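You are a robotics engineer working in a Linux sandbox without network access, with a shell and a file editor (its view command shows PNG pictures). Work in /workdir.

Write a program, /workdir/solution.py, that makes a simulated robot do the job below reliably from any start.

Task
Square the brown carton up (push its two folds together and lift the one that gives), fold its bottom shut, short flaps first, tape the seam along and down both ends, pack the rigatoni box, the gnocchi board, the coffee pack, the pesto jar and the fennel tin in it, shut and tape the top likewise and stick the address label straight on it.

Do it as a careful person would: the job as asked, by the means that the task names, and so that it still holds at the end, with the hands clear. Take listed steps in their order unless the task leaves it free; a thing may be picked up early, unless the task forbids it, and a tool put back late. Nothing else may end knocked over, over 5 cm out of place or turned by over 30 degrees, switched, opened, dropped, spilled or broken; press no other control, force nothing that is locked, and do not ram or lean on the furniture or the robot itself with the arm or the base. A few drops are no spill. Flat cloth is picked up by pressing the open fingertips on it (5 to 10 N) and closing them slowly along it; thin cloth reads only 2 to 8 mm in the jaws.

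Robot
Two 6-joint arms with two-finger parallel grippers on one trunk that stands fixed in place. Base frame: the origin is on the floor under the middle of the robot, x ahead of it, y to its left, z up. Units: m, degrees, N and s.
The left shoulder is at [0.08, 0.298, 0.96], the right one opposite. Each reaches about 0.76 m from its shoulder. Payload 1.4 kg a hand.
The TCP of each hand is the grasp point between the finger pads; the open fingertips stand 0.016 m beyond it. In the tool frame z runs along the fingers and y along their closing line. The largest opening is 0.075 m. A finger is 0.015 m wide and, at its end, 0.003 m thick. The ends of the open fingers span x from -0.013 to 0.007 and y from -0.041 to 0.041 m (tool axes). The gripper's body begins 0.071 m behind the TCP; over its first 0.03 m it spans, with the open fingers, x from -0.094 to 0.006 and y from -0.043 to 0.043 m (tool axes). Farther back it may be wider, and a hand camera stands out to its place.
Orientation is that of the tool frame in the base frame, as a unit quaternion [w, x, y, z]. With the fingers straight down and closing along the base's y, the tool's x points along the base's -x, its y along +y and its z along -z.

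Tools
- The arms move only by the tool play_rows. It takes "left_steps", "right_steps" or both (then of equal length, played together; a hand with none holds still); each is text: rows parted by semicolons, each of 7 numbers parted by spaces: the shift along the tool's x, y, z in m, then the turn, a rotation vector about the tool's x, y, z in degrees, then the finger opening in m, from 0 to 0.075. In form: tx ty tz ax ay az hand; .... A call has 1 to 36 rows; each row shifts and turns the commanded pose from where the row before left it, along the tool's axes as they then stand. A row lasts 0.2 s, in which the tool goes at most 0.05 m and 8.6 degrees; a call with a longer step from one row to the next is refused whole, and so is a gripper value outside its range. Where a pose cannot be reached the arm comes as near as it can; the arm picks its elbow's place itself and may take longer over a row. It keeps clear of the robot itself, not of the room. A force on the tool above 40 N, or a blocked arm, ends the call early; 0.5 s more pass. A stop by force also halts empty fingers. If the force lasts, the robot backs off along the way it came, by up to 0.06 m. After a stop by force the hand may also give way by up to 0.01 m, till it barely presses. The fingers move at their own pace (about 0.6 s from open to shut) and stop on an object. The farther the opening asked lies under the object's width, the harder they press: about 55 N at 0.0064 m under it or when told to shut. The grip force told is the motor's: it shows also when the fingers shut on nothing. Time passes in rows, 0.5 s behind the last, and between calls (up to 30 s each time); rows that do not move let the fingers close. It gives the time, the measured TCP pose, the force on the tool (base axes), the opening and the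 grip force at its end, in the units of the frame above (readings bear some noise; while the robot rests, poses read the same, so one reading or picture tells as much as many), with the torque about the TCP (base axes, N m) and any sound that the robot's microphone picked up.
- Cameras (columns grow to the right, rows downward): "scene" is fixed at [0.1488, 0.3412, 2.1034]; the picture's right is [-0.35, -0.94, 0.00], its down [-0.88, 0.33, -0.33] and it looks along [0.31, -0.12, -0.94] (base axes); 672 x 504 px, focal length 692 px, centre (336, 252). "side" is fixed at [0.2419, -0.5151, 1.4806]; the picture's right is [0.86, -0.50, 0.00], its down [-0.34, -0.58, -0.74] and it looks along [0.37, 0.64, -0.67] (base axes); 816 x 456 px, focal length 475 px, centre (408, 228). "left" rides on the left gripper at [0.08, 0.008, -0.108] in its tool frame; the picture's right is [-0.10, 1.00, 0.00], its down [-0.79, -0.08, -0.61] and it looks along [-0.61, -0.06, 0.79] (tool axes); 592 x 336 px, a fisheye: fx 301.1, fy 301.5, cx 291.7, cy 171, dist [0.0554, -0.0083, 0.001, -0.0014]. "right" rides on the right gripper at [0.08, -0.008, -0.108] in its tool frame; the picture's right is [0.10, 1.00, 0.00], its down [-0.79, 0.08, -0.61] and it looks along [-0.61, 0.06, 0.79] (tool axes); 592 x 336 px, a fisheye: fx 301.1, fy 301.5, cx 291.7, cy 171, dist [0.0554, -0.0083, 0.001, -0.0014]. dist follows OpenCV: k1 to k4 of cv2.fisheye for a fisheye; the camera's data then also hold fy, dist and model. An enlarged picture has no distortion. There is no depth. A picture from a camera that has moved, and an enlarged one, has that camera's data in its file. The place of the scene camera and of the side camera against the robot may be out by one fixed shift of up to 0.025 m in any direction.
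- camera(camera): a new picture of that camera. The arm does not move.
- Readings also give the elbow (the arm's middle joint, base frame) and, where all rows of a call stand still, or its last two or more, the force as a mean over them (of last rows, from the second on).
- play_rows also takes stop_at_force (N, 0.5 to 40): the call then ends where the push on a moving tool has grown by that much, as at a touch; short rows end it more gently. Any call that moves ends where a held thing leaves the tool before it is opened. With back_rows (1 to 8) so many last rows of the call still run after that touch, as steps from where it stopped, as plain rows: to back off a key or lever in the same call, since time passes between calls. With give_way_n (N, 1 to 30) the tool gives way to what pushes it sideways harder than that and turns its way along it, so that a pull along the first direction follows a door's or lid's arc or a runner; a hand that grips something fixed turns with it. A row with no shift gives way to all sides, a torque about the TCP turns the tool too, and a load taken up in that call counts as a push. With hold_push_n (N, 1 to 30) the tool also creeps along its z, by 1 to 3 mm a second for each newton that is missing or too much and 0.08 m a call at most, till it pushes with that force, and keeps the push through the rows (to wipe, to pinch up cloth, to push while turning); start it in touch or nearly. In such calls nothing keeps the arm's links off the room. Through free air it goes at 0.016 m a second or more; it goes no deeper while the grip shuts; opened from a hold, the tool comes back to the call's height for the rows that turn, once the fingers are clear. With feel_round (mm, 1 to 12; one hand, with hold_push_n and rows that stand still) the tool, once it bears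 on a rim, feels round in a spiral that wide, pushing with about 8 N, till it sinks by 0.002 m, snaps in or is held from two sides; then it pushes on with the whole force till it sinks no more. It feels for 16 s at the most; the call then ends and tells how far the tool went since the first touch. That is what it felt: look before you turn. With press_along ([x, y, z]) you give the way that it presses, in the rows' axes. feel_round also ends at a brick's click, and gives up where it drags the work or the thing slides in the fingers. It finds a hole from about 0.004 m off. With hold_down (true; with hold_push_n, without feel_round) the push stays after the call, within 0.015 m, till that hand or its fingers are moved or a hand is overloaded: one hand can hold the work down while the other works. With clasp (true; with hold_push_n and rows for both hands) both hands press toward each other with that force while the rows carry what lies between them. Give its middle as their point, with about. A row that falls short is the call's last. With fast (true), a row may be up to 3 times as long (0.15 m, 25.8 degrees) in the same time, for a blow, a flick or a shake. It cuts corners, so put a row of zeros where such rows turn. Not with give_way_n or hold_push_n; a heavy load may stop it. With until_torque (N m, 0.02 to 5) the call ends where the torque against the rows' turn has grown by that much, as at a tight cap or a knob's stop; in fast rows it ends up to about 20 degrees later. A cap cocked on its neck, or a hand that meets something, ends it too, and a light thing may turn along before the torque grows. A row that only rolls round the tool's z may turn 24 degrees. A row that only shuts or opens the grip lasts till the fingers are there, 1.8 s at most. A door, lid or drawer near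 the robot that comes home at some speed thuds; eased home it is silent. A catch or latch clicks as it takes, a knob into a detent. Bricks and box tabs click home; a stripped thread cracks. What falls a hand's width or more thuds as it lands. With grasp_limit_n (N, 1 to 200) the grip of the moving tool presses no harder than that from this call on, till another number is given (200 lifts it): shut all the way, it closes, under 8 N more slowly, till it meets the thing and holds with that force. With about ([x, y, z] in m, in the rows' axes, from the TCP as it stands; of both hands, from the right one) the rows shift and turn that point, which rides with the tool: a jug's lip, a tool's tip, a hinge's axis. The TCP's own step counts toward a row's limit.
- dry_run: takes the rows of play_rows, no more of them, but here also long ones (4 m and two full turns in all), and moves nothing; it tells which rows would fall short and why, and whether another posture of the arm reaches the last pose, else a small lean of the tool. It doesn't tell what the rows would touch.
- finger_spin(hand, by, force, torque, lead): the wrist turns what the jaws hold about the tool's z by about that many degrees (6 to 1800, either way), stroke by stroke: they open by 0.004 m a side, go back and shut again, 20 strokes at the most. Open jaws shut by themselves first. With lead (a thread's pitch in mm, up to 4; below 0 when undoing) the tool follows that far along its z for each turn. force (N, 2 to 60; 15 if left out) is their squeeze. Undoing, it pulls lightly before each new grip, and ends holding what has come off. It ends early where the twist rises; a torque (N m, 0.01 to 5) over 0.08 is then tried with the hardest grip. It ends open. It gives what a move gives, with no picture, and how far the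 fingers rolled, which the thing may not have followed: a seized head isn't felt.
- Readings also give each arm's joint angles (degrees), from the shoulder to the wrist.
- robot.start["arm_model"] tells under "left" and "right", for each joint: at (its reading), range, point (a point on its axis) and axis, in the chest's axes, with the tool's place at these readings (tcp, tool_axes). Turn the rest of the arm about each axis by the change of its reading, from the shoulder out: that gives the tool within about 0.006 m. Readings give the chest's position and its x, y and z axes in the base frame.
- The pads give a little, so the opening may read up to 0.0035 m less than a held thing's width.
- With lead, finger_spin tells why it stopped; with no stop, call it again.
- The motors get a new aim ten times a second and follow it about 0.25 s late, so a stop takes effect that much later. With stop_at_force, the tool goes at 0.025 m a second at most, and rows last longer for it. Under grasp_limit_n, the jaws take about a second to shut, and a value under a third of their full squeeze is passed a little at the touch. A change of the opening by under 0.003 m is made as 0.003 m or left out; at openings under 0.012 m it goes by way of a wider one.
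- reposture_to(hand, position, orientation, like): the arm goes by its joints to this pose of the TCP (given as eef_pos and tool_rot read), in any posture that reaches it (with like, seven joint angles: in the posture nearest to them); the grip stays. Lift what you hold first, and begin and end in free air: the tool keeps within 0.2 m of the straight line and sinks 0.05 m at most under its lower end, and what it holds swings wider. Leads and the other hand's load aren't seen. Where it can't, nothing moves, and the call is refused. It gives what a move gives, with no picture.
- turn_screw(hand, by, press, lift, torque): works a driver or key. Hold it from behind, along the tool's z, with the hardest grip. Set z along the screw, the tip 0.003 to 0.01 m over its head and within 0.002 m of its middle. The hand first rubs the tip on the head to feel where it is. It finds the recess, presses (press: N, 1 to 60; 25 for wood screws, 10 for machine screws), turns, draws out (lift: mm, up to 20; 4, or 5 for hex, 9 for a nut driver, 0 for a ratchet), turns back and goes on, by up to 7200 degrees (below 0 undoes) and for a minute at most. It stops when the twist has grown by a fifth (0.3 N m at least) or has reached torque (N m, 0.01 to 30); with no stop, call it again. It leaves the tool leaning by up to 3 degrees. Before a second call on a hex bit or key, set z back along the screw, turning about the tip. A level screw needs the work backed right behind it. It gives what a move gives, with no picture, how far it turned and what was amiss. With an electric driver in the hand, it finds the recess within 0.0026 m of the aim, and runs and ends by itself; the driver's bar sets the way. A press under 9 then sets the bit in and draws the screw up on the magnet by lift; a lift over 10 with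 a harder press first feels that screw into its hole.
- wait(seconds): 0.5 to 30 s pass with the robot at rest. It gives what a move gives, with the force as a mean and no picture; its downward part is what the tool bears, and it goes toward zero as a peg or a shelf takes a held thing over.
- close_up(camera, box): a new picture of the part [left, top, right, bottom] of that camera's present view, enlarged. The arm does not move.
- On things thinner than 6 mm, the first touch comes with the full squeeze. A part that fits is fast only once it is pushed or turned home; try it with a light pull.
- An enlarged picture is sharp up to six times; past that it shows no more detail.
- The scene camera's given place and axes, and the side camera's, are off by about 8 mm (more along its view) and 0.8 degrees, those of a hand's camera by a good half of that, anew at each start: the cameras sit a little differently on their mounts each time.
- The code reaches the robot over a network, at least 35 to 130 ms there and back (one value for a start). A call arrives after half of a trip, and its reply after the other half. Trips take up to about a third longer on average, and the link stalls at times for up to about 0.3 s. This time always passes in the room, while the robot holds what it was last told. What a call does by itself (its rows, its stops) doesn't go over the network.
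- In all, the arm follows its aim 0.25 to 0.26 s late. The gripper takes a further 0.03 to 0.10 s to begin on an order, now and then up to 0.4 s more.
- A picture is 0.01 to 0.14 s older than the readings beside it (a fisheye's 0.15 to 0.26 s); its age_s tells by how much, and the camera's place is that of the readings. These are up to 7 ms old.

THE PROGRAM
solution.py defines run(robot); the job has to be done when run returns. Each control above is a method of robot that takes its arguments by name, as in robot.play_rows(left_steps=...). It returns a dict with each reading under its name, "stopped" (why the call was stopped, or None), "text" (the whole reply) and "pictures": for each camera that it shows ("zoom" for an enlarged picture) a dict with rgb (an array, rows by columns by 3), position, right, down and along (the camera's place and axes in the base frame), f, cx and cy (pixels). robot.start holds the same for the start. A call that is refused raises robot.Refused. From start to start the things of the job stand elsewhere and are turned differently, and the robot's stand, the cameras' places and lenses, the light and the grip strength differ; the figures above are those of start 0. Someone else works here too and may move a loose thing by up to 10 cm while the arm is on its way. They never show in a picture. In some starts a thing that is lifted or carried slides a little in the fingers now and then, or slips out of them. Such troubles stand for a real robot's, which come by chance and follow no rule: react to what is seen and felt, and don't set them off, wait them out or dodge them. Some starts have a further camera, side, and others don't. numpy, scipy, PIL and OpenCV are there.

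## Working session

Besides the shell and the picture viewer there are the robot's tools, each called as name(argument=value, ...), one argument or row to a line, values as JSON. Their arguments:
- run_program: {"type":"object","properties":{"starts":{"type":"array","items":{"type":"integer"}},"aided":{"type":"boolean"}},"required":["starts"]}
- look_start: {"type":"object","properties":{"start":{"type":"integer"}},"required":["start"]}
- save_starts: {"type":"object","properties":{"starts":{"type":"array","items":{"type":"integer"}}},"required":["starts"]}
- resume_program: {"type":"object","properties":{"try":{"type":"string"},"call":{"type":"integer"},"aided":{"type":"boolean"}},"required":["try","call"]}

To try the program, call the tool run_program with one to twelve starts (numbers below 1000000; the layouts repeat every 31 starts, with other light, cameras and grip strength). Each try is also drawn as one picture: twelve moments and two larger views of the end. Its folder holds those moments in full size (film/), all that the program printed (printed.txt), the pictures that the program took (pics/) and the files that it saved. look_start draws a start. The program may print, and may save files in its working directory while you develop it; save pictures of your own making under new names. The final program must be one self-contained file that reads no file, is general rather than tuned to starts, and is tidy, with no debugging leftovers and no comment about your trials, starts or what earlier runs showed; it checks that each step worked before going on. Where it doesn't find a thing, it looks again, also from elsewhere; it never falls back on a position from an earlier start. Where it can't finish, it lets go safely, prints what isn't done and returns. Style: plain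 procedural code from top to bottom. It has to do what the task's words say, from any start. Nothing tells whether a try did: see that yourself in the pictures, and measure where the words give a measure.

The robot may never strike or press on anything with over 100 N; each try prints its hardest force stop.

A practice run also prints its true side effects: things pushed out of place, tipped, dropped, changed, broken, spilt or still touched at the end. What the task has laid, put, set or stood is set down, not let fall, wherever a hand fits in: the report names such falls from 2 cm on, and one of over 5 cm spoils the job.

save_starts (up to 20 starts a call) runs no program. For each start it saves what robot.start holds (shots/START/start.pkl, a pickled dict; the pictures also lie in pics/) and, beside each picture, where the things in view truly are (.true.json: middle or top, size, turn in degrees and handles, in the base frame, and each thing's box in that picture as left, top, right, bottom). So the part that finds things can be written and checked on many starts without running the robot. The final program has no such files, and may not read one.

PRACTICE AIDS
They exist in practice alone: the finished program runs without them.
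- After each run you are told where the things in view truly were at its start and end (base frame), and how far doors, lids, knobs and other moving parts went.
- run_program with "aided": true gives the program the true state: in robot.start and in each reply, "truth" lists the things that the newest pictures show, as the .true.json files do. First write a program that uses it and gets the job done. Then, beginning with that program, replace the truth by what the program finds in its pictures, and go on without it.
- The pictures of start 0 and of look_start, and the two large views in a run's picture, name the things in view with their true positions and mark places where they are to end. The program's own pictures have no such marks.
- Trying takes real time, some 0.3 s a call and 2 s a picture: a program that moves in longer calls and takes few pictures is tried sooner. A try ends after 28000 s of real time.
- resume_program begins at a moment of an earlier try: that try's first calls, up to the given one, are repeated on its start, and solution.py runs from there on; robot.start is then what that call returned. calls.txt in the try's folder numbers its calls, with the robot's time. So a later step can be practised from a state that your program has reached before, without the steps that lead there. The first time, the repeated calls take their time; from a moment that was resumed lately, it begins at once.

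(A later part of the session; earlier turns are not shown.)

```bash
cd /workdir; cat see.py
```

```text
HALF_LONG, HALF_WIDE, WALL, FLAP, CARD = 0.1215, 0.0865, 0.111, 0.086, 0.0032
OPEN, SPRUNG, SHUT = (0, 0, 0, 0), (52, 52, 88, 88), (90, 90, 90, 90)
Box = namedtuple("Box", "c F upper lower angle", defaults=(OPEN, OPEN, 90))
Find = namedtuple("Find", "p yaw score")
Fit = namedtuple("Fit", "support box shape")


def on(box, across, along, up):
    """A point by the carton's own axes, from the middle of its upper rim."""
    return box.c + box.F @ vec(across, along, up)


def heading(F):
    return bearing(F @ Y) - 90


def project(pic, P):
    c = (np.asarray(P, float) - pic["position"]) @ np.array([pic["right"], pic["down"], pic["along"]]).T
    if pic.get("model") == "fisheye":
        r = np.hypot(c[..., 0], c[..., 1]) + 1e-9
        t = np.minimum(np.arctan2(r, c[..., 2]), 1.5)
        k = t * (1 + sum(d * t ** (2 * i + 2) for i, d in enumerate(pic["dist"]))) / r
    else:
        k = 1 / np.maximum(c[..., 2], 1e-6)
    return np.stack([pic["cx"] + pic["f"] * k * c[..., 0], pic["cy"] + pic.get("fy", pic["f"]) * k * c[..., 1]], -1)


def sample(image, uv):
    uv = np.clip(uv - 0.5, -9, 9999).astype(np.float32)
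    return cv2.remap(image, uv[..., 0], uv[..., 1], cv2.INTER_LINEAR)


def shifted(pic, position, spin):
    return dict(pic, position=position, **{axis: spin @ pic[axis] for axis in ("right", "down", "along")})


def placed(pic, errors):
    """The picture with its camera where these errors put it. The last six are those of the camera's mount."""
    pic = pic.get("raw", pic)
    position, spin = pic["position"] + errors[-6:-3], turn(errors[-3:])
    if pic["name"] in SIDE:
        p0, R0 = pic["read"]
        p1, R1 = true_pose(pic["name"], p0, R0, errors)
        position, spin = p1 + R1 @ R0.T @ (pic["position"] - p0) + R1 @ errors[-6:-3], R1 @ spin @ R0.T
    return dict(shifted(pic, position, spin), raw=pic)


def developed(pic, camera):
    """Takes the colour cast out of a picture, blacks out the camera's own hand and places the camera."""
    pic = dict(pic, name=camera, red=pic["rgb"][..., 0], read=read_pose(camera) if camera in SIDE else None)
    view, rgb = placed(pic, S.errors[camera]), pic["rgb"].astype(np.float32) + 1
    if camera in SIDE:
        p, R = pose(camera)
        half, hidden = width(camera) / 2, np.zeros(pic["rgb"].shape[:2], np.uint8)
        finger = [vec(0.008, half, 0.018), vec(0.008, half + 0.006, 0.018), vec(-0.014, half, 0.018),
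                  vec(-0.003, half + 0.034, -0.062), vec(-0.08, half + 0.034, -0.062), vec(-0.08, half, -0.062),
                  vec(0.008, half, -0.062), vec(-0.014, half + 0.006, 0.018)]
        plate = [vec(x, y, z) for x in (-0.09, 0.008) for y in (-0.048, 0.048) for z in (-0.095, -0.06)]
        for part in (finger, finger * vec(1, -1, 1), plate):
            cv2.fillConvexPoly(hidden, cv2.convexHull(project(view, p + np.array(part) @ R.T).astype(np.int32)), 1)
        rgb[cv2.dilate(hidden, np.ones((15, 15), np.uint8)) > 0] = 0
    if camera not in S.white:
        table = np.stack(np.meshgrid(np.arange(0.33, 0.66, 0.01), np.arange(-0.5, 0.44, 0.01), [TABLE]), -1)[:, :, 0]
        colours = sample(rgb, project(view, table)).reshape(-1, 3)
        colours = colours[colours.min(1) > 1]
        white = np.median(colours[colours[:, 2] >= np.percentile(colours[:, 2], 75)], 0)
        S.white[camera] = white / white[1]
    pic["rgb"] = view["rgb"] = rgb / S.white[camera].astype(np.float32)
    return view


def snap(camera, middle=None, radius=0.3):
    """A new picture; from the scene camera, an enlarged one of what lies within the radius of the middle."""
    if middle is None or camera in SIDE:
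        return developed(call("camera", camera=camera)["pictures"][camera], camera)
    whole = S.overview
    size = vec(*whole["rgb"].shape[1::-1])
    half = np.minimum(size / 2, size / size[1] * radius * whole["f"] / np.linalg.norm(middle - whole["position"]))
    centre = np.clip(project(placed(whole, S.errors[camera]), middle), half, size - half)
    box = [int(v) for v in (*(centre - half), *(centre + half))]
    return developed(call("close_up", camera=camera, box=box)["pictures"]["zoom"], camera)


def adjust(misfit, x, spread, scale, rounds=3, prior=0.0):
    """Robust least squares for x, which is expected within the spread of the prior."""
    for _ in range(rounds):
        r = misfit(x)
        J = np.column_stack([(misfit(x + 0.001 * d) - r) / 0.001 for d in np.diag(spread)])
        w = 1 / (scale ** 2 + r ** 2)
        x = x - spread * np.linalg.solve(J.T @ (w[:, None] * J) + np.eye(len(x)), J.T @ (w * r) + (x - prior) / spread)
    return x


def shape_of(box):
    """The angle between the walls, then how far the upper and the lower flaps are folded in: near, far, right, left."""
    return vec(box.angle, *box.upper, *box.lower)


def is_lying(box):
    return box.F[2, 0] > 0.5


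def slabs(box, bent=0.0):
    """Walls and flaps as a corner and three edges each."""
    shape = shape_of(box) + bent
    across = 0.17 * vec(sin(shape[0]), -cos(shape[0]), 0)
    near = -across / 2 - 0.12 * Y
    parts = []
    for k, (start, run) in enumerate(((near + 0.24 * Y, -0.24 * Y), (near + across, 0.24 * Y),
                                      (near, across), (near + 0.24 * Y + across, -across))):
        along, low = unit(run), 0.004 * (k > 1)
        out = np.cross(along, Z)
        parts.append([start - 0.0025 * along - low * Z, run + 0.005 * along, (2 * low - WALL) * Z, CARD * out])
        for angle, hinge, up in ((shape[1 + k], -low * Z, Z), (shape[5 + k], (low - WALL) * Z, -Z)):
            face = sin(angle) * up + cos(angle) * out
            parts.append([start + hinge + 0.001 * along + CARD / 2 * (out - face), run - 0.002 * along,
                          FLAP * (cos(angle) * up - sin(angle) * out), CARD * face])
    parts = np.array(parts) @ box.F.T
    parts[:, 0] += box.c
    if is_lying(box):
        parts[:, 0, 2] += TABLE + CARD + 0.085 * sin(shape[0]) - box.c[2]
    return parts


RIM = np.array([(1, *where, side) for t in np.linspace(0.08, 0.92, 8) for end in (0, 1) for side in (0, 1)
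                for where in ((t, end), (end, t))])


def outline(pic, parts):
    """Points on the slabs' outline in a picture: their slab, their place on it and a step outward."""
    slab, spot = np.repeat(np.arange(len(parts)), len(RIM)), np.tile(RIM, (len(parts), 1))
    P = np.einsum("nk,nkj->nj", spot, parts[slab])
    edge = np.where(spot[:, 1:2] % 1 > 0, parts[slab, 1], parts[slab, 2])
    out = np.cross(edge, P - pic["position"])
    out *= np.sign((out * (P - parts[slab, 0] - parts[slab, 1:].sum(1) / 2)).sum(1, keepdims=True))
    out /= np.linalg.norm(out, axis=1, keepdims=True) + 1e-12
    inverse = np.linalg.inv(parts[:, 1:])
    eye = np.einsum("mj,mjk->mk", pic["position"] - parts[:, 0], inverse)
    free = np.ones(len(P), bool)
    for step in (0.0002, 0.008):
        ray = np.einsum("nj,mjk->nmk", P + step * out - pic["position"], inverse) + 1e-12
        a, b = -eye / ray, (1 - eye) / ray
        free &= (np.minimum(a, b).max(2) > np.maximum(a, b).min(2)).all(1)
    uv = project(pic, P)
    along = project(pic, P + 0.01 * edge) - uv
    normal = along[:, ::-1] * vec(1, -1) / (np.linalg.norm(along, axis=1, keepdims=True) + 1e-12)
    normal *= np.sign((normal * (project(pic, P + 0.001 * out) - uv)).sum(1, keepdims=True))
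    free &= sample(pic["rgb"], uv[None])[0].min(1) > 1
    return slab[free], spot[free], uv[free], normal[free]


def brownness(rgb):
    return (rgb[..., 0] - rgb[..., 2]) / (rgb.sum(-1) + 20)


def card_edges(pic, parts, reach):
    """Looks across the outline, so many pixels each way, for where brown card ends on a pale ground."""
    slab, spot, uv, normal = outline(pic, parts)
    if len(uv) == 0:
        return slab, spot, uv, normal, 0
    steps = np.arange(-reach - 4, reach + 4.01, 0.5)
    rgb = sample(pic["rgb"], uv[:, None] + steps[:, None] * normal[:, None])
    inner, outer = rgb[:, :-16], rgb[:, 16:]
    fits = (brownness(inner) > 0.11) & (brownness(outer) < 0.06) & (outer[..., 2] > 1.05 * inner[..., 2])
    tint = rgb[..., 0] - 1.6 * rgb[..., 2]
    fall = (tint[:, :-4] - tint[:, 4:])[:, 5:-5]
    strength = fall[:, 1:-1] * fits
    rows, best = np.arange(len(uv)), (strength / (1 + (steps[8:-8] / reach) ** 2)).argmax(1)
    a, b, c = (fall[rows, best + k] for k in range(3))
    off = steps[8 + best] + 0.5 * np.clip(0.5 * (a - c) / np.minimum(a - 2 * b + c, -1e-6), -1, 1)
    good = strength[rows, best] > 12
    return slab[good], spot[good], (uv + off[:, None] * normal)[good], normal[good], len(uv)


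def edge_misfit(pic, parts, edges):
    slab, spot, uv, normal, _ = edges
    return ((project(pic, np.einsum("nk,nkj->nj", spot, parts[slab])) - uv) * normal).sum(1)


def moved(box, by):
    """The carton shifted on the table and turned."""
    return box._replace(c=box.c + vec(by[0], by[1], 0), F=rz(by[2]) @ box.F)


FINGER_END = vec(0.0047, 0.0398, 0.0148)
ARM_SPREAD = np.r_[[2.0] * 6, [0.012] * 3, [0.005] * 3, [0.5] * 3]
SCENE_SPREAD = np.r_[[0.018] * 3, [0.8] * 3]


def finger_ends(pic, errors):
    """Where the picture should show the ends of the wide open fingers."""
    p, R = true_pose(pic["name"], *pic["read"], errors)
    return project(placed(pic, errors), p + FINGER_END * [[1, -1, 1], [1, 1, 1]] @ R.T)


def seen_finger_ends(pics):
    """The ends of the two dark shapes that stay in all pictures of one hand."""
    still = np.percentile([pic["red"] for pic in pics], 70, axis=0).astype(np.float32)
    ends = []
    for u, v in finger_ends(pics[0], np.zeros(15)).astype(int):
        part = cv2.resize(still[v - 30:v + 40, u - 40:u + 40], None, fx=4, fy=4)
        dark = part < (np.percentile(part, 2) + np.median(part)) / 2
        _, pieces, stats, _ = cv2.connectedComponentsWithStats(dark.astype(np.uint8))
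        rows, columns = np.nonzero(pieces == 1 + stats[1:, cv2.CC_STAT_AREA].argmax())
        end = rows < rows.min() + 8
        ends.append((u - 40 + (columns[end].mean() + 0.5) / 4, v - 30 + (rows[end].mean() + 0.5) / 4))
    return np.array(ends)


def calibrate(pics, box):
    """Finds the errors of both arms and of the cameras from pictures of the flat carton; gives the carton."""
    parts, edges = slabs(box), []
    for pic in pics:
        def loose(x):
            return shifted(pic, pic["position"] + x[:3], turn(x[3:]))
        x = np.zeros(6)
        for reach in (40, 30, 20, 10, 5, 3):
            found = card_edges(loose(x), parts, reach)
            x = adjust(lambda x: edge_misfit(loose(x), parts, found), x, np.r_[[0.015] * 3, [4.0] * 3], reach / 5)
        edges.append(found)

    def unpacked(x):
        errors = {"left": x[:15], "right": x[15:30], "scene": x[30:36]}
        return errors, [placed(pic, errors[pic["name"]]) for pic in pics], slabs(moved(box, x[36:]))

    def misfit(x):
        errors, views, parts = unpacked(x)
        fingers = [np.tile((finger_ends(own[h][0], errors[h]) - ends[h]).ravel(), 40) for h in SIDE]
        return np.concatenate([edge_misfit(view, parts, found) for view, found in zip(views, edges)] + fingers)

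    own = {h: [pic for pic in pics if pic["name"] == h] for h in SIDE}
    ends = {h: seen_finger_ends(own[h]) for h in SIDE}
    x, spread = np.zeros(39), np.r_[ARM_SPREAD / 4, ARM_SPREAD / 4, SCENE_SPREAD, 0.05, 0.05, 5.0]
    for scale in (20, 8, 3, 1.5):
        x = adjust(misfit, x, spread, scale, 2)
    for reach in (8, 4):
        _, views, parts = unpacked(x)
        edges = [card_edges(view, parts, reach) for view in views]
        x = adjust(misfit, x, spread, 1.0, 2)
    S.errors, views, parts = unpacked(x)
    support = {name: sum((np.abs(edge_misfit(view, parts, found)) < 1.5).sum() for view, found in zip(views, edges)
                         if view["name"] == name) / (1 + sum(found[4] for view, found in zip(views, edges) if view["name"] == name))
               for name in S.errors}
    return moved(box, x[36:]), support


def top_view(pic, middle, half, pixel):
    """The picture as seen from above on the level of the middle; rows run along x, columns along y."""
    xs, ys = (np.arange(-h, h + pixel / 2, pixel) for h in np.broadcast_to(half, 2))
    P = middle + np.stack(np.meshgrid(xs, ys, [0.0], indexing="ij"), -1)[:, :, 0]
    blur = 0.4 * pixel * pic["f"] / np.linalg.norm(middle - pic["position"])
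    rgb, uv = pic["rgb"], project(pic, P)
    seen = cv2.erode((sample(rgb, uv).min(2) > 0.5).astype(np.uint8), np.ones((7, 7), np.uint8)) > 0
    return sample(cv2.GaussianBlur(rgb, (0, 0), max(blur, 0.3)), uv), seen, P


def edge_field(image):
    """The edges' directions, as the two parts of their doubled angle, and their strength."""
    gx, gy = (cv2.Sobel(image, cv2.CV_32F, *axis, scale=0.125).reshape(*image.shape[:2], -1) for axis in ((1, 0), (0, 1)))
    return (gx * gx - gy * gy).mean(2), (2 * gx * gy).mean(2), (gx * gx + gy * gy).mean(2)


def footprint(size, yaw):
    """The corners of a rectangle with two sides, or points round a disc with a diameter alone."""
    if len(size) == 1:
        return np.array([rz(a) @ X * size[0] / 2 for a in range(0, 360, 15)])
    return np.array([rz(yaw) @ vec(a * size[0], b * size[1], 0) / 2 for a, b in ((1, 1), (-1, 1), (-1, -1), (1, -1))])


def stencil(points, pixel):
    """The hull of the points, and the band round it."""
    n = int(np.abs(points[:, :2]).max() / pixel) + 7
    fine = np.zeros((8 * n + 4, 8 * n + 4), np.uint8)
    cv2.fillConvexPoly(fine, cv2.convexHull(np.round(points[:, 1::-1] / pixel * 4 + 4 * n + 1.5).astype(np.int32)), 255)
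    inside = cv2.resize(fine, None, fx=0.25, fy=0.25, interpolation=cv2.INTER_AREA).astype(np.float32) / 255
    return inside, cv2.dilate(inside, cv2.getStructuringElement(cv2.MORPH_ELLIPSE, (9, 9))) - inside


def match(pic, middle, half, pixel, size, colour, yaws, depth=0.0, allowed=None):
    """The best place for a level top of some colour, with sides of that depth. The score is 2 at the most."""
    rgb, seen, P = top_view(pic, middle, np.add(half, np.linalg.norm(size) / 2 + depth + 4 * pixel), pixel)
    a, b, strength = edge_field(cv2.GaussianBlur(np.log(rgb + 15), (0, 0), 0.7))
    a, b = (part * seen / (strength + 0.015 ** 2) for part in (a, b))
    tinted = colour(rgb) * seen
    within = (np.abs(P - middle)[..., :2] <= np.add(half, 1e-6)).all(2) & (True if allowed is None else allowed(P))
    eye, best = pic["position"] - middle, Find(middle, 0.0, -9.0)
    for yaw in yaws if len(size) > 1 else [0]:
        top = footprint(size, yaw)
        inside, band = stencil(np.vstack([top, top + (eye - top) * depth / (eye[2] + depth)]), pixel)
        ka, kb, weight = edge_field(inside)
        score = sum(cv2.filter2D(image.astype(np.float32), -1, kernel, borderType=cv2.BORDER_CONSTANT) for image, kernel in
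                    ((a, ka / weight.sum()), (b, kb / weight.sum()), (tinted, inside / inside.sum() - 0.5 * band / band.sum())))
        score = np.where(within, score, -9)
        at = np.unravel_index(score.argmax(), score.shape)
        if score[at] > best.score:
            best = Find(P[at], float(yaw), float(score[at]))
    return best


def tinted(green, blue):
    """A test for colours whose green and blue, as parts of their red, lie in these ranges."""
    def test(rgb):
        parts = (rgb[..., 1:] + 3) / (rgb[..., :1] + 3)
        low, high = np.transpose([green, blue])
        return np.clip(np.minimum(parts - low, high - parts) / 0.04 + 0.5, 0, 1).prod(-1)
    return test


def pale(rgb):
    brightness = cv2.dilate(rgb.min(2), np.ones((3, 3), np.uint8))
    return np.clip(brightness / (np.percentile(brightness, 92) + 1) * 4 - 2.4, 0, 1) * tinted((0.92, 1.1), (0.92, 1.15))(rgb)


BROWN, RED = tinted((0.68, 0.87), (0.3, 0.66)), tinted((0.1, 0.68), (0.1, 0.64))
LABEL, LABEL_LEVEL = (0.114, 0.076), TABLE + 0.075
Good = namedtuple("Good", "size height depth colour")
GOODS = {"rigatoni box": Good((0.125, 0.052), 0.042, 0.042, tinted((0.8, 0.98), (0.66, 0.89))),
         "gnocchi board": Good((0.12, 0.052), 0.016, 0.016, tinted((0.68, 0.83), (0.36, 0.64))),
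         "coffee pack": Good((0.085, 0.05), 0.04, 0.04, RED),
         "pesto jar": Good((0.05,), 0.053, 0.0, tinted((0.82, 0.97), (0.3, 0.66))),
         "fennel tin": Good((0.054,), 0.04, 0.0, tinted((0.97, 1.12), (1.025, 1.25)))}


def find_good(pic, name, near, half, level=TABLE, allowed=None):
    """Looks for one of the goods as it lies on that level, first roughly and then closely."""
    size, height, depth, colour = GOODS[name]
    middle = vec(near[0], near[1], level + height)
    rough = match(pic, middle, half, 0.003, size, colour, range(0, 180, 9), depth, allowed)
    return match(pic, rough.p, 0.016, 0.0012, size, colour, rough.yaw + np.arange(-10, 11, 2), depth)


def lying(middle, yaw, angle=90, lower=OPEN):
    """The carton on its side with its upper end toward the robot, for some angle between its walls."""
    F = rz(yaw) @ ry(-90)
    return Box(vec(middle[0], middle[1], TABLE + CARD + 0.085 * sin(angle)) + WALL / 2 * F @ Z, F, OPEN, lower, angle)


def standing(middle, yaw, upper=OPEN, lower=OPEN):
    return Box(vec(middle[0], middle[1], TABLE + WALL + (FLAP if lower == OPEN else CARD)), rz(yaw), upper, lower)


def middle_of(box):
    return on(box, 0, 0, -WALL / 2)


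def find_flat_carton(pic):
    found = match(pic, vec(0.4, -0.1, TABLE + 0.007), (0.25, 0.3), 0.006, (0.28, 0.412), BROWN, range(-60, 61, 3))
    return lying(found.p, found.yaw, 2) if found.score > 1.1 else None


def fit_carton(pics, box):
    """Fits the carton to its outline in the pictures. Gives the share of the outline that agrees, the carton and its shape."""
    def misfit(x):
        parts = slabs(moved(box, x), x[3:])
        return np.concatenate([edge_misfit(pic, parts, found) / scale for pic, found, scale in zip(pics, edges, pixels)])

    pixels = [0.001 * pic["f"] / np.linalg.norm(middle_of(box) - pic["position"]) for pic in pics]
    loose = np.r_[8.0 * (box.lower != SHUT), [3.0 + 17 * (0 < a < 90) for a in box.upper], [2.0 * (box.lower == OPEN)] * 4]
    x, spread = np.zeros(12), np.r_[0.02, 0.02, 8.0, loose] / 5 + 1e-6
    for millimetres in (45, 35, 25, 16, 10, 7, 5):
        edges = [card_edges(pic, slabs(moved(box, x), x[3:]), max(3.0, millimetres * scale)) for pic, scale in zip(pics, pixels)]
        x = adjust(misfit, x, spread, max(1.5, millimetres / 5), 2)
    return Fit((np.abs(misfit(x)) < 3).sum() / (1 + sum(found[4] for found in edges)), moved(box, x), shape_of(box) + x[3:])


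def near_table_edge(pic):
    """How far ahead the pale table top begins."""
    rgb, seen, P = top_view(pic, vec(0.35, -0.05, TABLE), (0.3, 0.5), 0.005)
    plain = (tinted((0.92, 1.08), (0.88, 1.12))(rgb) > 0.5) & (rgb[..., 2] > 0.6 * np.percentile(rgb[seen][:, 2], 85))
    share = (plain & seen).sum(1) / (seen.sum(1) + 1)
    return P[np.cumsum(share - 0.2).argmin(), 0, 0]


def find_hub(pic, near, half):
    """The red disc in the middle of the tape gun's roll."""
    rough = match(pic, vec(near[0], near[1], TABLE + 0.052), half, 0.003, (0.074,), RED, None)
    return match(pic, rough.p, 0.006, 0.001, (0.074,), RED, None)


def find_handle(pic, hub):
    """The tape gun's red handle; its yaw points toward the roll."""
    rough = match(pic, hub, 0.15, 0.003, (0.132, 0.024), RED, range(0, 180, 6), 0.035,
                  lambda P: np.abs(np.linalg.norm(P - hub, axis=-1) - 0.13) < 0.015)
    found = match(pic, rough.p, 0.012, 0.001, (0.132, 0.024), RED, rough.yaw + np.arange(-6, 7), 0.035)
    return found._replace(yaw=wrap(found.yaw + 180 * ((hub - found.p) @ rz(found.yaw) @ X < 0)))


def find_label(pic, near, half, level):
    """The white label; its yaw is that of its length, away from the right shoulder."""
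    rough = match(pic, vec(near[0], near[1], level), half, 0.003, LABEL, pale, range(0, 180, 6))
    found = match(pic, rough.p, 0.008, 0.0008, LABEL, pale, rough.yaw + np.arange(-6, 7))
    outward = bearing(found.p - vec(0.06, -0.3, 0))
    return found._replace(yaw=outward + wrap(2 * (found.yaw - outward)) / 2)
```

```bash
cd /workdir; cat dev.py x.py | cut -c1-220; echo ------; cat t.py; echo -----; cat dry.py dry2.py | cut -c1-200; cat lg.sh
```

```text
import time, pickle, base64, zlib, traceback
from PIL import Image
np.set_printoptions(precision=3, suppress=True, linewidth=200)
NC=[0]; TRUTH={}; WARNED={}; PEEK=[()]; NP=[0]; PICS0={}
def log(*a):
    with open('log.txt','a') as f: print(*a,file=f)
def print(*a,file=None,_p=print):
    if file is None: log('PRINT',NC[0],*a); _p(*a)
    else: _p(*a,file=file)
def force(hand): return vec(*S.last.get(hand+'_mean force', S.last[hand+'_ft_force']))
_call=call
def call(tool,**args):
    t=time.time()
    r=_call(tool,**args); NC[0]+=1
    with open('trace.txt','a') as f:
        s='%d %s t=%s real=%.1f '%(NC[0],tool,S.last['time_s'],time.time()-t)+str({k:v for k,v in args.items() if not k.endswith('_steps')})
        for h in SIDE:
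            if h+'_steps' in args:
                p,R=pose(h); s+='\n    %s cmd %s err %s rot %s ff %s F %s w %.4f q %s'%(h[0],contact(h,S.cmd[h]).round(3),((contact(h)-contact(h,S.cmd[h]))*1000).round(0),turn_of(R@S.cmd[h][1].T).round(0),S.cmd[h].push.r
        extra=[l for l in r['text'].split('\n') if l and not l.startswith(('left_','right_','chest','time_s','right joints allow','left joints allow','stops so far','head pan'))]
        if tool not in('camera','close_up') and (extra or r['stopped']):
            s+='\n    !! %s %s'%(r['stopped'],extra)
            if r['stopped'] or any(not e.startswith('heard: rip') for e in extra): log('!!',NC[0],(r['stopped'] or ' | '.join(extra))[:110])
        print(s,file=f)
    if 'truth' in r: TRUTH.update({t['name']:dict(t,call=NC[0]) for t in r['truth']})
    return r
def plain(v):
    if isinstance(v,tuple) and hasattr(v,'_fields'): return ('NT',type(v).__name__,tuple(v))
    if isinstance(v,dict): return {k:(np.zeros(x.shape[:2]+(0,),np.uint8) if k in('rgb','red') else plain(x)) for k,x in v.items()}
    return v
def unplain(v):
    if isinstance(v,tuple) and len(v)==3 and isinstance(v[0],str) and v[0]=='NT': return globals()[v[1]](*v[2])
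    if isinstance(v,dict): return {k:unplain(x) for k,x in v.items()}
    return v
def snapshot():
    if not PICS0: PICS0.update(plain(S.robot.start['pictures']))
    return NC[0],{k:plain(v) for k,v in S.__dict__.items() if k not in('robot','last')},PICS0,TRUTH
_play=play
def play(*a,**k):
    try: _play(*a,**k)
    except Stopped:
        peek('STOP',1); raise
    with open('states.pkl','ab') as f: pickle.dump(snapshot(),f)
def save(pic,name):
    Image.fromarray(np.ascontiguousarray(pic['rgb'])).save(name+'.png')
    pickle.dump({k:v for k,v in pic.items() if k!='rgb'},open(name+'.pkl','wb'))
def shot(name,cam,P=None,half=0.2):
    snapshot(); cam=cam if cam in PICS0 else 'scene'; full=PICS0[cam]
    if P is None or cam in SIDE: p=call('camera',camera=cam)['pictures'][cam]
    else:
        H,W=full['rgb'].shape[:2]; u,v=np.clip(project(full,P),20,(W-20,H-20)); r=half*full['f']/np.linalg.norm(P-full['position'])
        p=call('close_up',camera=cam,box=[int(max(0,u-r)),int(max(0,v-r*H/W)),int(min(W,u+r)),int(min(H,v+r*H/W))])['pictures']['zoom']
    save(p,name); return p
def mark(name):
    pickle.dump(snapshot(),open('mark_%s.pkl'%name,'wb')); log('<%s %d %.0fs>'%(name,NC[0],S.last['time_s']))
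def restore(robot):
    n,d,p,t=pickle.loads(zlib.decompress(base64.b64decode(RESUME[min(RESUME,key=lambda t:abs(t-robot.start.get('time_s',0)))])))
    NC[0]=n; S.snapped=False; S.__dict__.update(unplain(d)); PICS0.update(p); TRUTH.update(t); S.robot=robot
    S.last=robot.start
    if 'left_eef_pos' not in S.last: call('wait',seconds=0.5)
def truly(name):
    t=TRUTH.get(name); return t and t['call']>NC[0]-3 and Find(gauge(t['centre']),t['yaw']+bearing(S.gauge[0]@X),t['tilt'])
def versus(name,at,odd=0):
    t=truly(name)
    if odd and at.score>1.42 and (not t or np.linalg.norm((at.p-t.p)[:2])<0.008): return ''
    return '%s %.2f'%(name[:3],at.score)+(' e%s %.0f'%(((at.p-t.p)[:2]*1000).round(0),wrap(2*(at.yaw-t.yaw))/2) if t else '')
def inspect(box,tag):
    if tag=='end': watch(box)
    shot(tag+'_l','left'); shot(tag+'_r','right'); shot(tag+'_s','scene',box.c,0.18)
def angles():
    return ' '.join('%s=%.0f'%(''.join(w[0] for w in n.split()[2:]),t['now']) for n,t in sorted(TRUTH.items()) if 'now' in t and t['call']>NC[0]-4 and (abs(t['now'])>1.5) and not n.endswith(('left wall','back wall')))
_eased=eased
def eased(hand,p,R,spare=3.0):
    p1,R1=_eased(hand,p,R,spare); d=np.linalg.norm(turn_of(R1@R.T)); e=np.linalg.norm(p1+R1@S.point[hand]-p-R@S.point[hand])*1000
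    if d+e>8 and d+e>WARNED.get((hand,NC[0]),(0,))[0]: WARNED[hand,NC[0]]=(d+e,'%s %s %s %.0fdeg %.0fmm'%([f.name for f in traceback.extract_stack() if f.name not in('play','command','eased','travel','swing_path','guide'
    return p1,R1
def peek(n,always=0,c=None,half=0.36):
    NP[0]+=1
    if always or PEEK[0] is None or n in PEEK[0]:
        shot('p%03d_%s'%(NC[0],n),'side',getattr(S,'focus',vec(0.42,-0.07,0.86)) if c is None else c,half); log('%d:%s'%(NC[0],n),*([angles()] if always else []))
def gauge(p):
    G,a,b=S.gauge; return b+G@(vec(*p)-a)
_study_carton=study_carton
def study_carton():
    snapshot(); TRUTH.update({t['name']:dict(t,call=0) for t in S.robot.start.get('truth',[])})
    box=_study_carton(); S.gauge=(np.eye(3),ZERO,ZERO)
    if 'brown carton' in TRUTH:
        c=TRUTH['brown carton']; F=rz(c['yaw']+90); S.gauge=(rz(heading(box.F))@F.T,vec(*c['centre'][:2],0)-0.085*F@Y,middle_of(box)*vec(1,1,0))
    log('cal',(S.gauge[2]-S.gauge[1])*1000,'%.1f'%bearing(S.gauge[0]@X),[S.errors[h][:6].round(1) for h in SIDE]); return box
_carton_pictures=carton_pictures; KEPT=[None]
def carton_pictures(box):
    KEPT[0]=_carton_pictures(box); return KEPT[0]
def packed(pic): return dict({k:v for k,v in pic.items() if k not in('raw','red')},rgb=cv2.imencode('.png',np.clip(np.where(pic['rgb']>0,np.maximum(pic['rgb'],2),0),0,255).astype(np.uint8))[1])
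_locate=locate
def locate(*guesses):
    box=guesses[0]; s=''; tm=None; r=None
    try: r=_locate(*guesses)
    finally: pickle.dump(([packed(p) for p in KEPT[0]],[tuple(b) for b in guesses],dict(TRUTH),S.gauge,NC[0]),open('loc_%03d.pkl'%NC[0],'wb'))
    m=middle_of(r.box); S.focus=m; k=[all(np.all(a==b) for a,b in zip(g[2:],r.box[2:])) and is_lying(g)==is_lying(r.box) for g in guesses].index(True)
    s='%.0f,%.0f/%.0f'%(*m[:2]*100,heading(r.box.F))+(' g%d'%k if k else '')+' s%.2f'%r.support
    if np.linalg.norm((r.box.c-box.c)[:2])>0.012: s+=' off %s'%((r.box.c-box.c)[:2]*1000).round(0)
    if abs(r.shape[0]-90)>6: s+=' a%.0f'%r.shape[0]
    if 0<r.box.upper[1]<90: s+=' %s'%r.shape[1:3].round(0)
    new={k:t for k,t in TRUTH.items() if t['call']>NC[0]-4}
    for p,q in (('brown carton','brown carton back wall'),('brown carton left wall','brown carton right wall')):
        if p in new and q in new: tm=gauge((vec(*new[p]['centre'])+new[q]['centre'])/2)
    if tm is not None and np.linalg.norm((m-tm)[:2])>0.004: s+=' ERR %s'%((m-tm)*1000).round(0)
    a=[w for w in angles().split() if not any(lo<=float(w.split('=')[1])<=hi for lo,hi in ((-4,4),(50,55),(85,93)))]
    log('L%d'%NC[0],s,*a); return r
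EASY=dict(unclasp=26,clasp=26,take_good=27,stow=27)
def report():
    W={}
    for k,v in WARNED.items(): W[k[0],v[1].split()[0]]=max(W.get((k[0],v[1].split()[0]),(0,)),(v[0],k[1],v[1]))
    for k,v in W.items():
        if k[1]!='watch' and v[0]>EASY.get(k[1],14): log('EASED',k[0],*v[1:])
    WARNED.clear()
whole=run
def run(robot):
    try: main(robot)
    except (Stopped,Unfinished) as e: log('FAIL',type(e).__name__,str(e)[:60],[f.name for f in traceback.extract_tb(e.__traceback__)][2:5])
    except Exception: log(traceback.format_exc()[-700:])
    report(); log('END',NC[0],S.last['time_s'])
------
exec(open('vloc.py').read().split("if __name__")[0])
def tape_marks(pic, box, places):
    P = np.array([[on(box, across, *place) for across in np.arange(-0.049, 0.05, 0.002)] for place in places])
    colours = np.log(sample(cv2.GaussianBlur(pic["rgb"], (0, 0), 1), project(pic, P)) + 10)
    change = colours[:, 18:32].mean(1) - (colours[:, :8].mean(1) + colours[:, -8:].mean(1)) / 2
    return np.linalg.norm(change - 0.75 * change.mean(1, keepdims=True), axis=1)
for a in '060_start0:217 060_start3:205 060_start5:206 060_start7:215 060_start9:206 060_start14:203 060_start22:205 060_start28:231'.split():
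    d,n=a.split(':'); pics,G,T,S.gauge=unpack('runs/'+d,int(n)); box=best_fit(pics,G,0.06).box
    f=lambda v:' '.join('%2.0f'%(100*x) for x in v)
    out(a[9:].ljust(7),'|'.join([f(tape_marks(pics[k],box,[(s*(HALF_LONG+.002),-u) for u in (.01,.02,.03,.04,.08,.09,.1)])) for k,s in((2,-1),(1,1))]+[f(tape_marks(pics[0],box,[(al,CARD) for al in np.linspace(-.11,.11,12)]))]))
-----
# kinematic dry run: dry.py exp.py [layouts]
import sys,os,pickle,json,glob,subprocess
import numpy as np
subprocess.run(['python3','build.py',sys.argv[1]]); src=open('solution.py').read()
def things(n):
    T={}
    for x in glob.glob('/workdir/shots/%d/pics/*.true.json'%n): T.update({t['name']:t for t in json.load(open(x))['things']})
    return T
exec(open('lay.py').read().split('def corners')[0].split('\n',1)[1].replace("'shots/","'/workdir/shots/"))
D="/tmp/dry%d"%os.getpid(); os.makedirs(D); os.chdir(D)
def vec(*a): return np.array(a,float)
for n in ([int(a) for a in sys.argv[2:]] or range(31)):
    G={}; exec(src,G); rz=G['rz']; Rot=G['Rot']; S=G['S']; T=things(n)
    for f in glob.glob('*'): os.remove(f)
    class Fake:
        Refused=KeyError
        def __init__(s):
            s.start=pickle.load(open('/workdir/shots/%d/start.pkl'%n,'rb')); s.r={k:v for k,v in s.start.items() if k not in('pictures','truth')}; s.r.update(text='',stopped=None)
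        def play_rows(s,**a):
            for h in G['SIDE']:
                if h+'_steps' in a:
                    p,R=S.sent[h]; q=Rot.from_matrix(R).as_quat(); rows=a[h+'_steps'].split(';')
                    s.r[h+'_eef_pos']=list(p); s.r[h+'_tool_rot']=[q[3],*q[:3]]; s.r[h+'_grip_width']=float(rows[-1].split()[-1]) or 0.022
            s.r['time_s']=round(s.r['time_s']+0.2*len(rows)+0.6,1); return dict(s.r)
        def wait(s,seconds): s.r['time_s']+=seconds; return dict(s.r)
    c=T['brown carton']; yaw=c['yaw']+90
    flat=G['lying'](vec(*c['centre'])-0.085*rz(yaw)@G['Y'],yaw,2)
    lab=T['address label']; edge={0:.32,3:.315,5:.165,7:.21,9:.22,10:.27,14:.365,19:.18,24:.16,28:.215}.get(n,max(0.16,min(c['centre'][0]-0.17,lab['centre'][0]-0.42)))
    def study():
        G['play']({h:G['joint_path'](h,G['REST']) for h in G['SIDE']}); S.gauge=(np.eye(3),0,0)
        k=[len(G['study_postures'](h,flat)) for h in G['SIDE']] if os.environ.get('POST') else [10]
        if min(k)<10: G['log']('postures',k)
        return flat
    def survey(b):
        S.roller=-G['GUN_GRASP'].T@G['HANDLE']; S.edge=edge; S.goods={g:G['Find'](vec(*T[g]['centre'][:2],0.74+T[g]['size'][2]),T[g]['yaw'],2) for g in G['GOODS']}
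        S.label=G['Find'](vec(*lab['centre']),lab['yaw']+90,2); S.gun=G['Find'](vec(edge+0.25,min(-0.36,max(-0.51,c['centre'][1]-0.41)),0.792),10,2)
        S.bounds=vec(max(0.68,S.edge+0.46),0.44); G['widen_bounds']()
    def locate(*guesses):
        box=guesses[0]; G['watch'](box); G['log']('at','%.0f,%.0f/%.0f'%(*G['middle_of'](box)[:2]*100,G['heading'](box.F))) if np.abs(box.c-getattr(S,'was',0)).max()>0.001 else 0; S.was=box.c; S.aroun
    def find_gun(close): G['look_at']('right',S.gun.p+vec(-0.07,-0.012,0),0.29,(-80,100),S.around); return S.gun
    G.update(study_carton=study,survey=survey,locate=locate,find_gun=find_gun,snap=lambda *a,**k:None,peek=lambda *a,**k:None,mark=lambda *a:None,feel=lambda *a,**k:0.012,effort=lambda h:S.cmd[h].push
    if os.path.exists('/workdir/dry2.py'): exec(open('/workdir/dry2.py').read())
    G['run'](Fake())
    L=open('log.txt').read().split('\n'); W={}
    for l in L:
        if l.startswith('EASED'):
            w=l.split(); k=w[1][0]+':'+w[3][:8]; v=(int(w[-2][:-3]),int(w[-1][:-2])); W[k]=tuple(np.maximum(W.get(k,(0,0)),v))
    if len(sys.argv)==3: print('\n'.join(L))
    else: print(n,' '.join(l[3:].replace('  ',' ') for l in L if l.startswith('at ')),'|',' '.join('%s %d/%d'%(k,*v) for k,v in W.items() if k[2:]!='watch' and v[0]+v[1]>11),' '.join(l[5:] for l in L 
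def find_goods(names): G['go_to_rest'](); return list(names)
def find_label(pic,p,half,level):
    if level>0.83: return G['Find'](p,42,2)
    return G['Find'](vec(*lab['centre']),G['wrap'](2*lab['yaw']+180)/2,2 if half!=0.01 else 0)
G.update(find_goods=find_goods,fit_carton=lambda p,b:G['Fit'](1,b,0),find_good=lambda pic,n,p,*a,**k:G['Find'](p,0,2),packed=lambda p:0,versus=lambda *a:'',shot=lambda *a,**k:0,
  find_label=find_label,find_handle=lambda pic,p:G['Find'](p,0,2),
  width=lambda h:{'take_good':0.05,'take_label':0}.get(sys._getframe(1).f_code.co_name,0.022))
_c=G['call']
def call(*a,**k): r=_c(*a,**k); S.snapped=True; return r
G['call']=call
G['pose']=lambda h:S.cmd[h][:2] if hasattr(S,'cmd') else G['read_pose'](h)
#!/bin/bash
N=${1:-$(ls /workdir/runs | sort | tail -1 | cut -d_ -f1)}
for d in /workdir/runs/$(printf %03d $((10#$N)))_*; do echo -n "== ${d##*start}: "; grep -av "${2:-^cal\|^[0-9]*:[a-z][a-z0-9]*$\|^goods$}" $d/log.txt | sed 's/  */ /g; s/\. / /g; s/\.\]/]/g; s/\[ /[/g' | cut -c1-150 | paste -sd'|' | sed 's/|/; /g'; done; date
```

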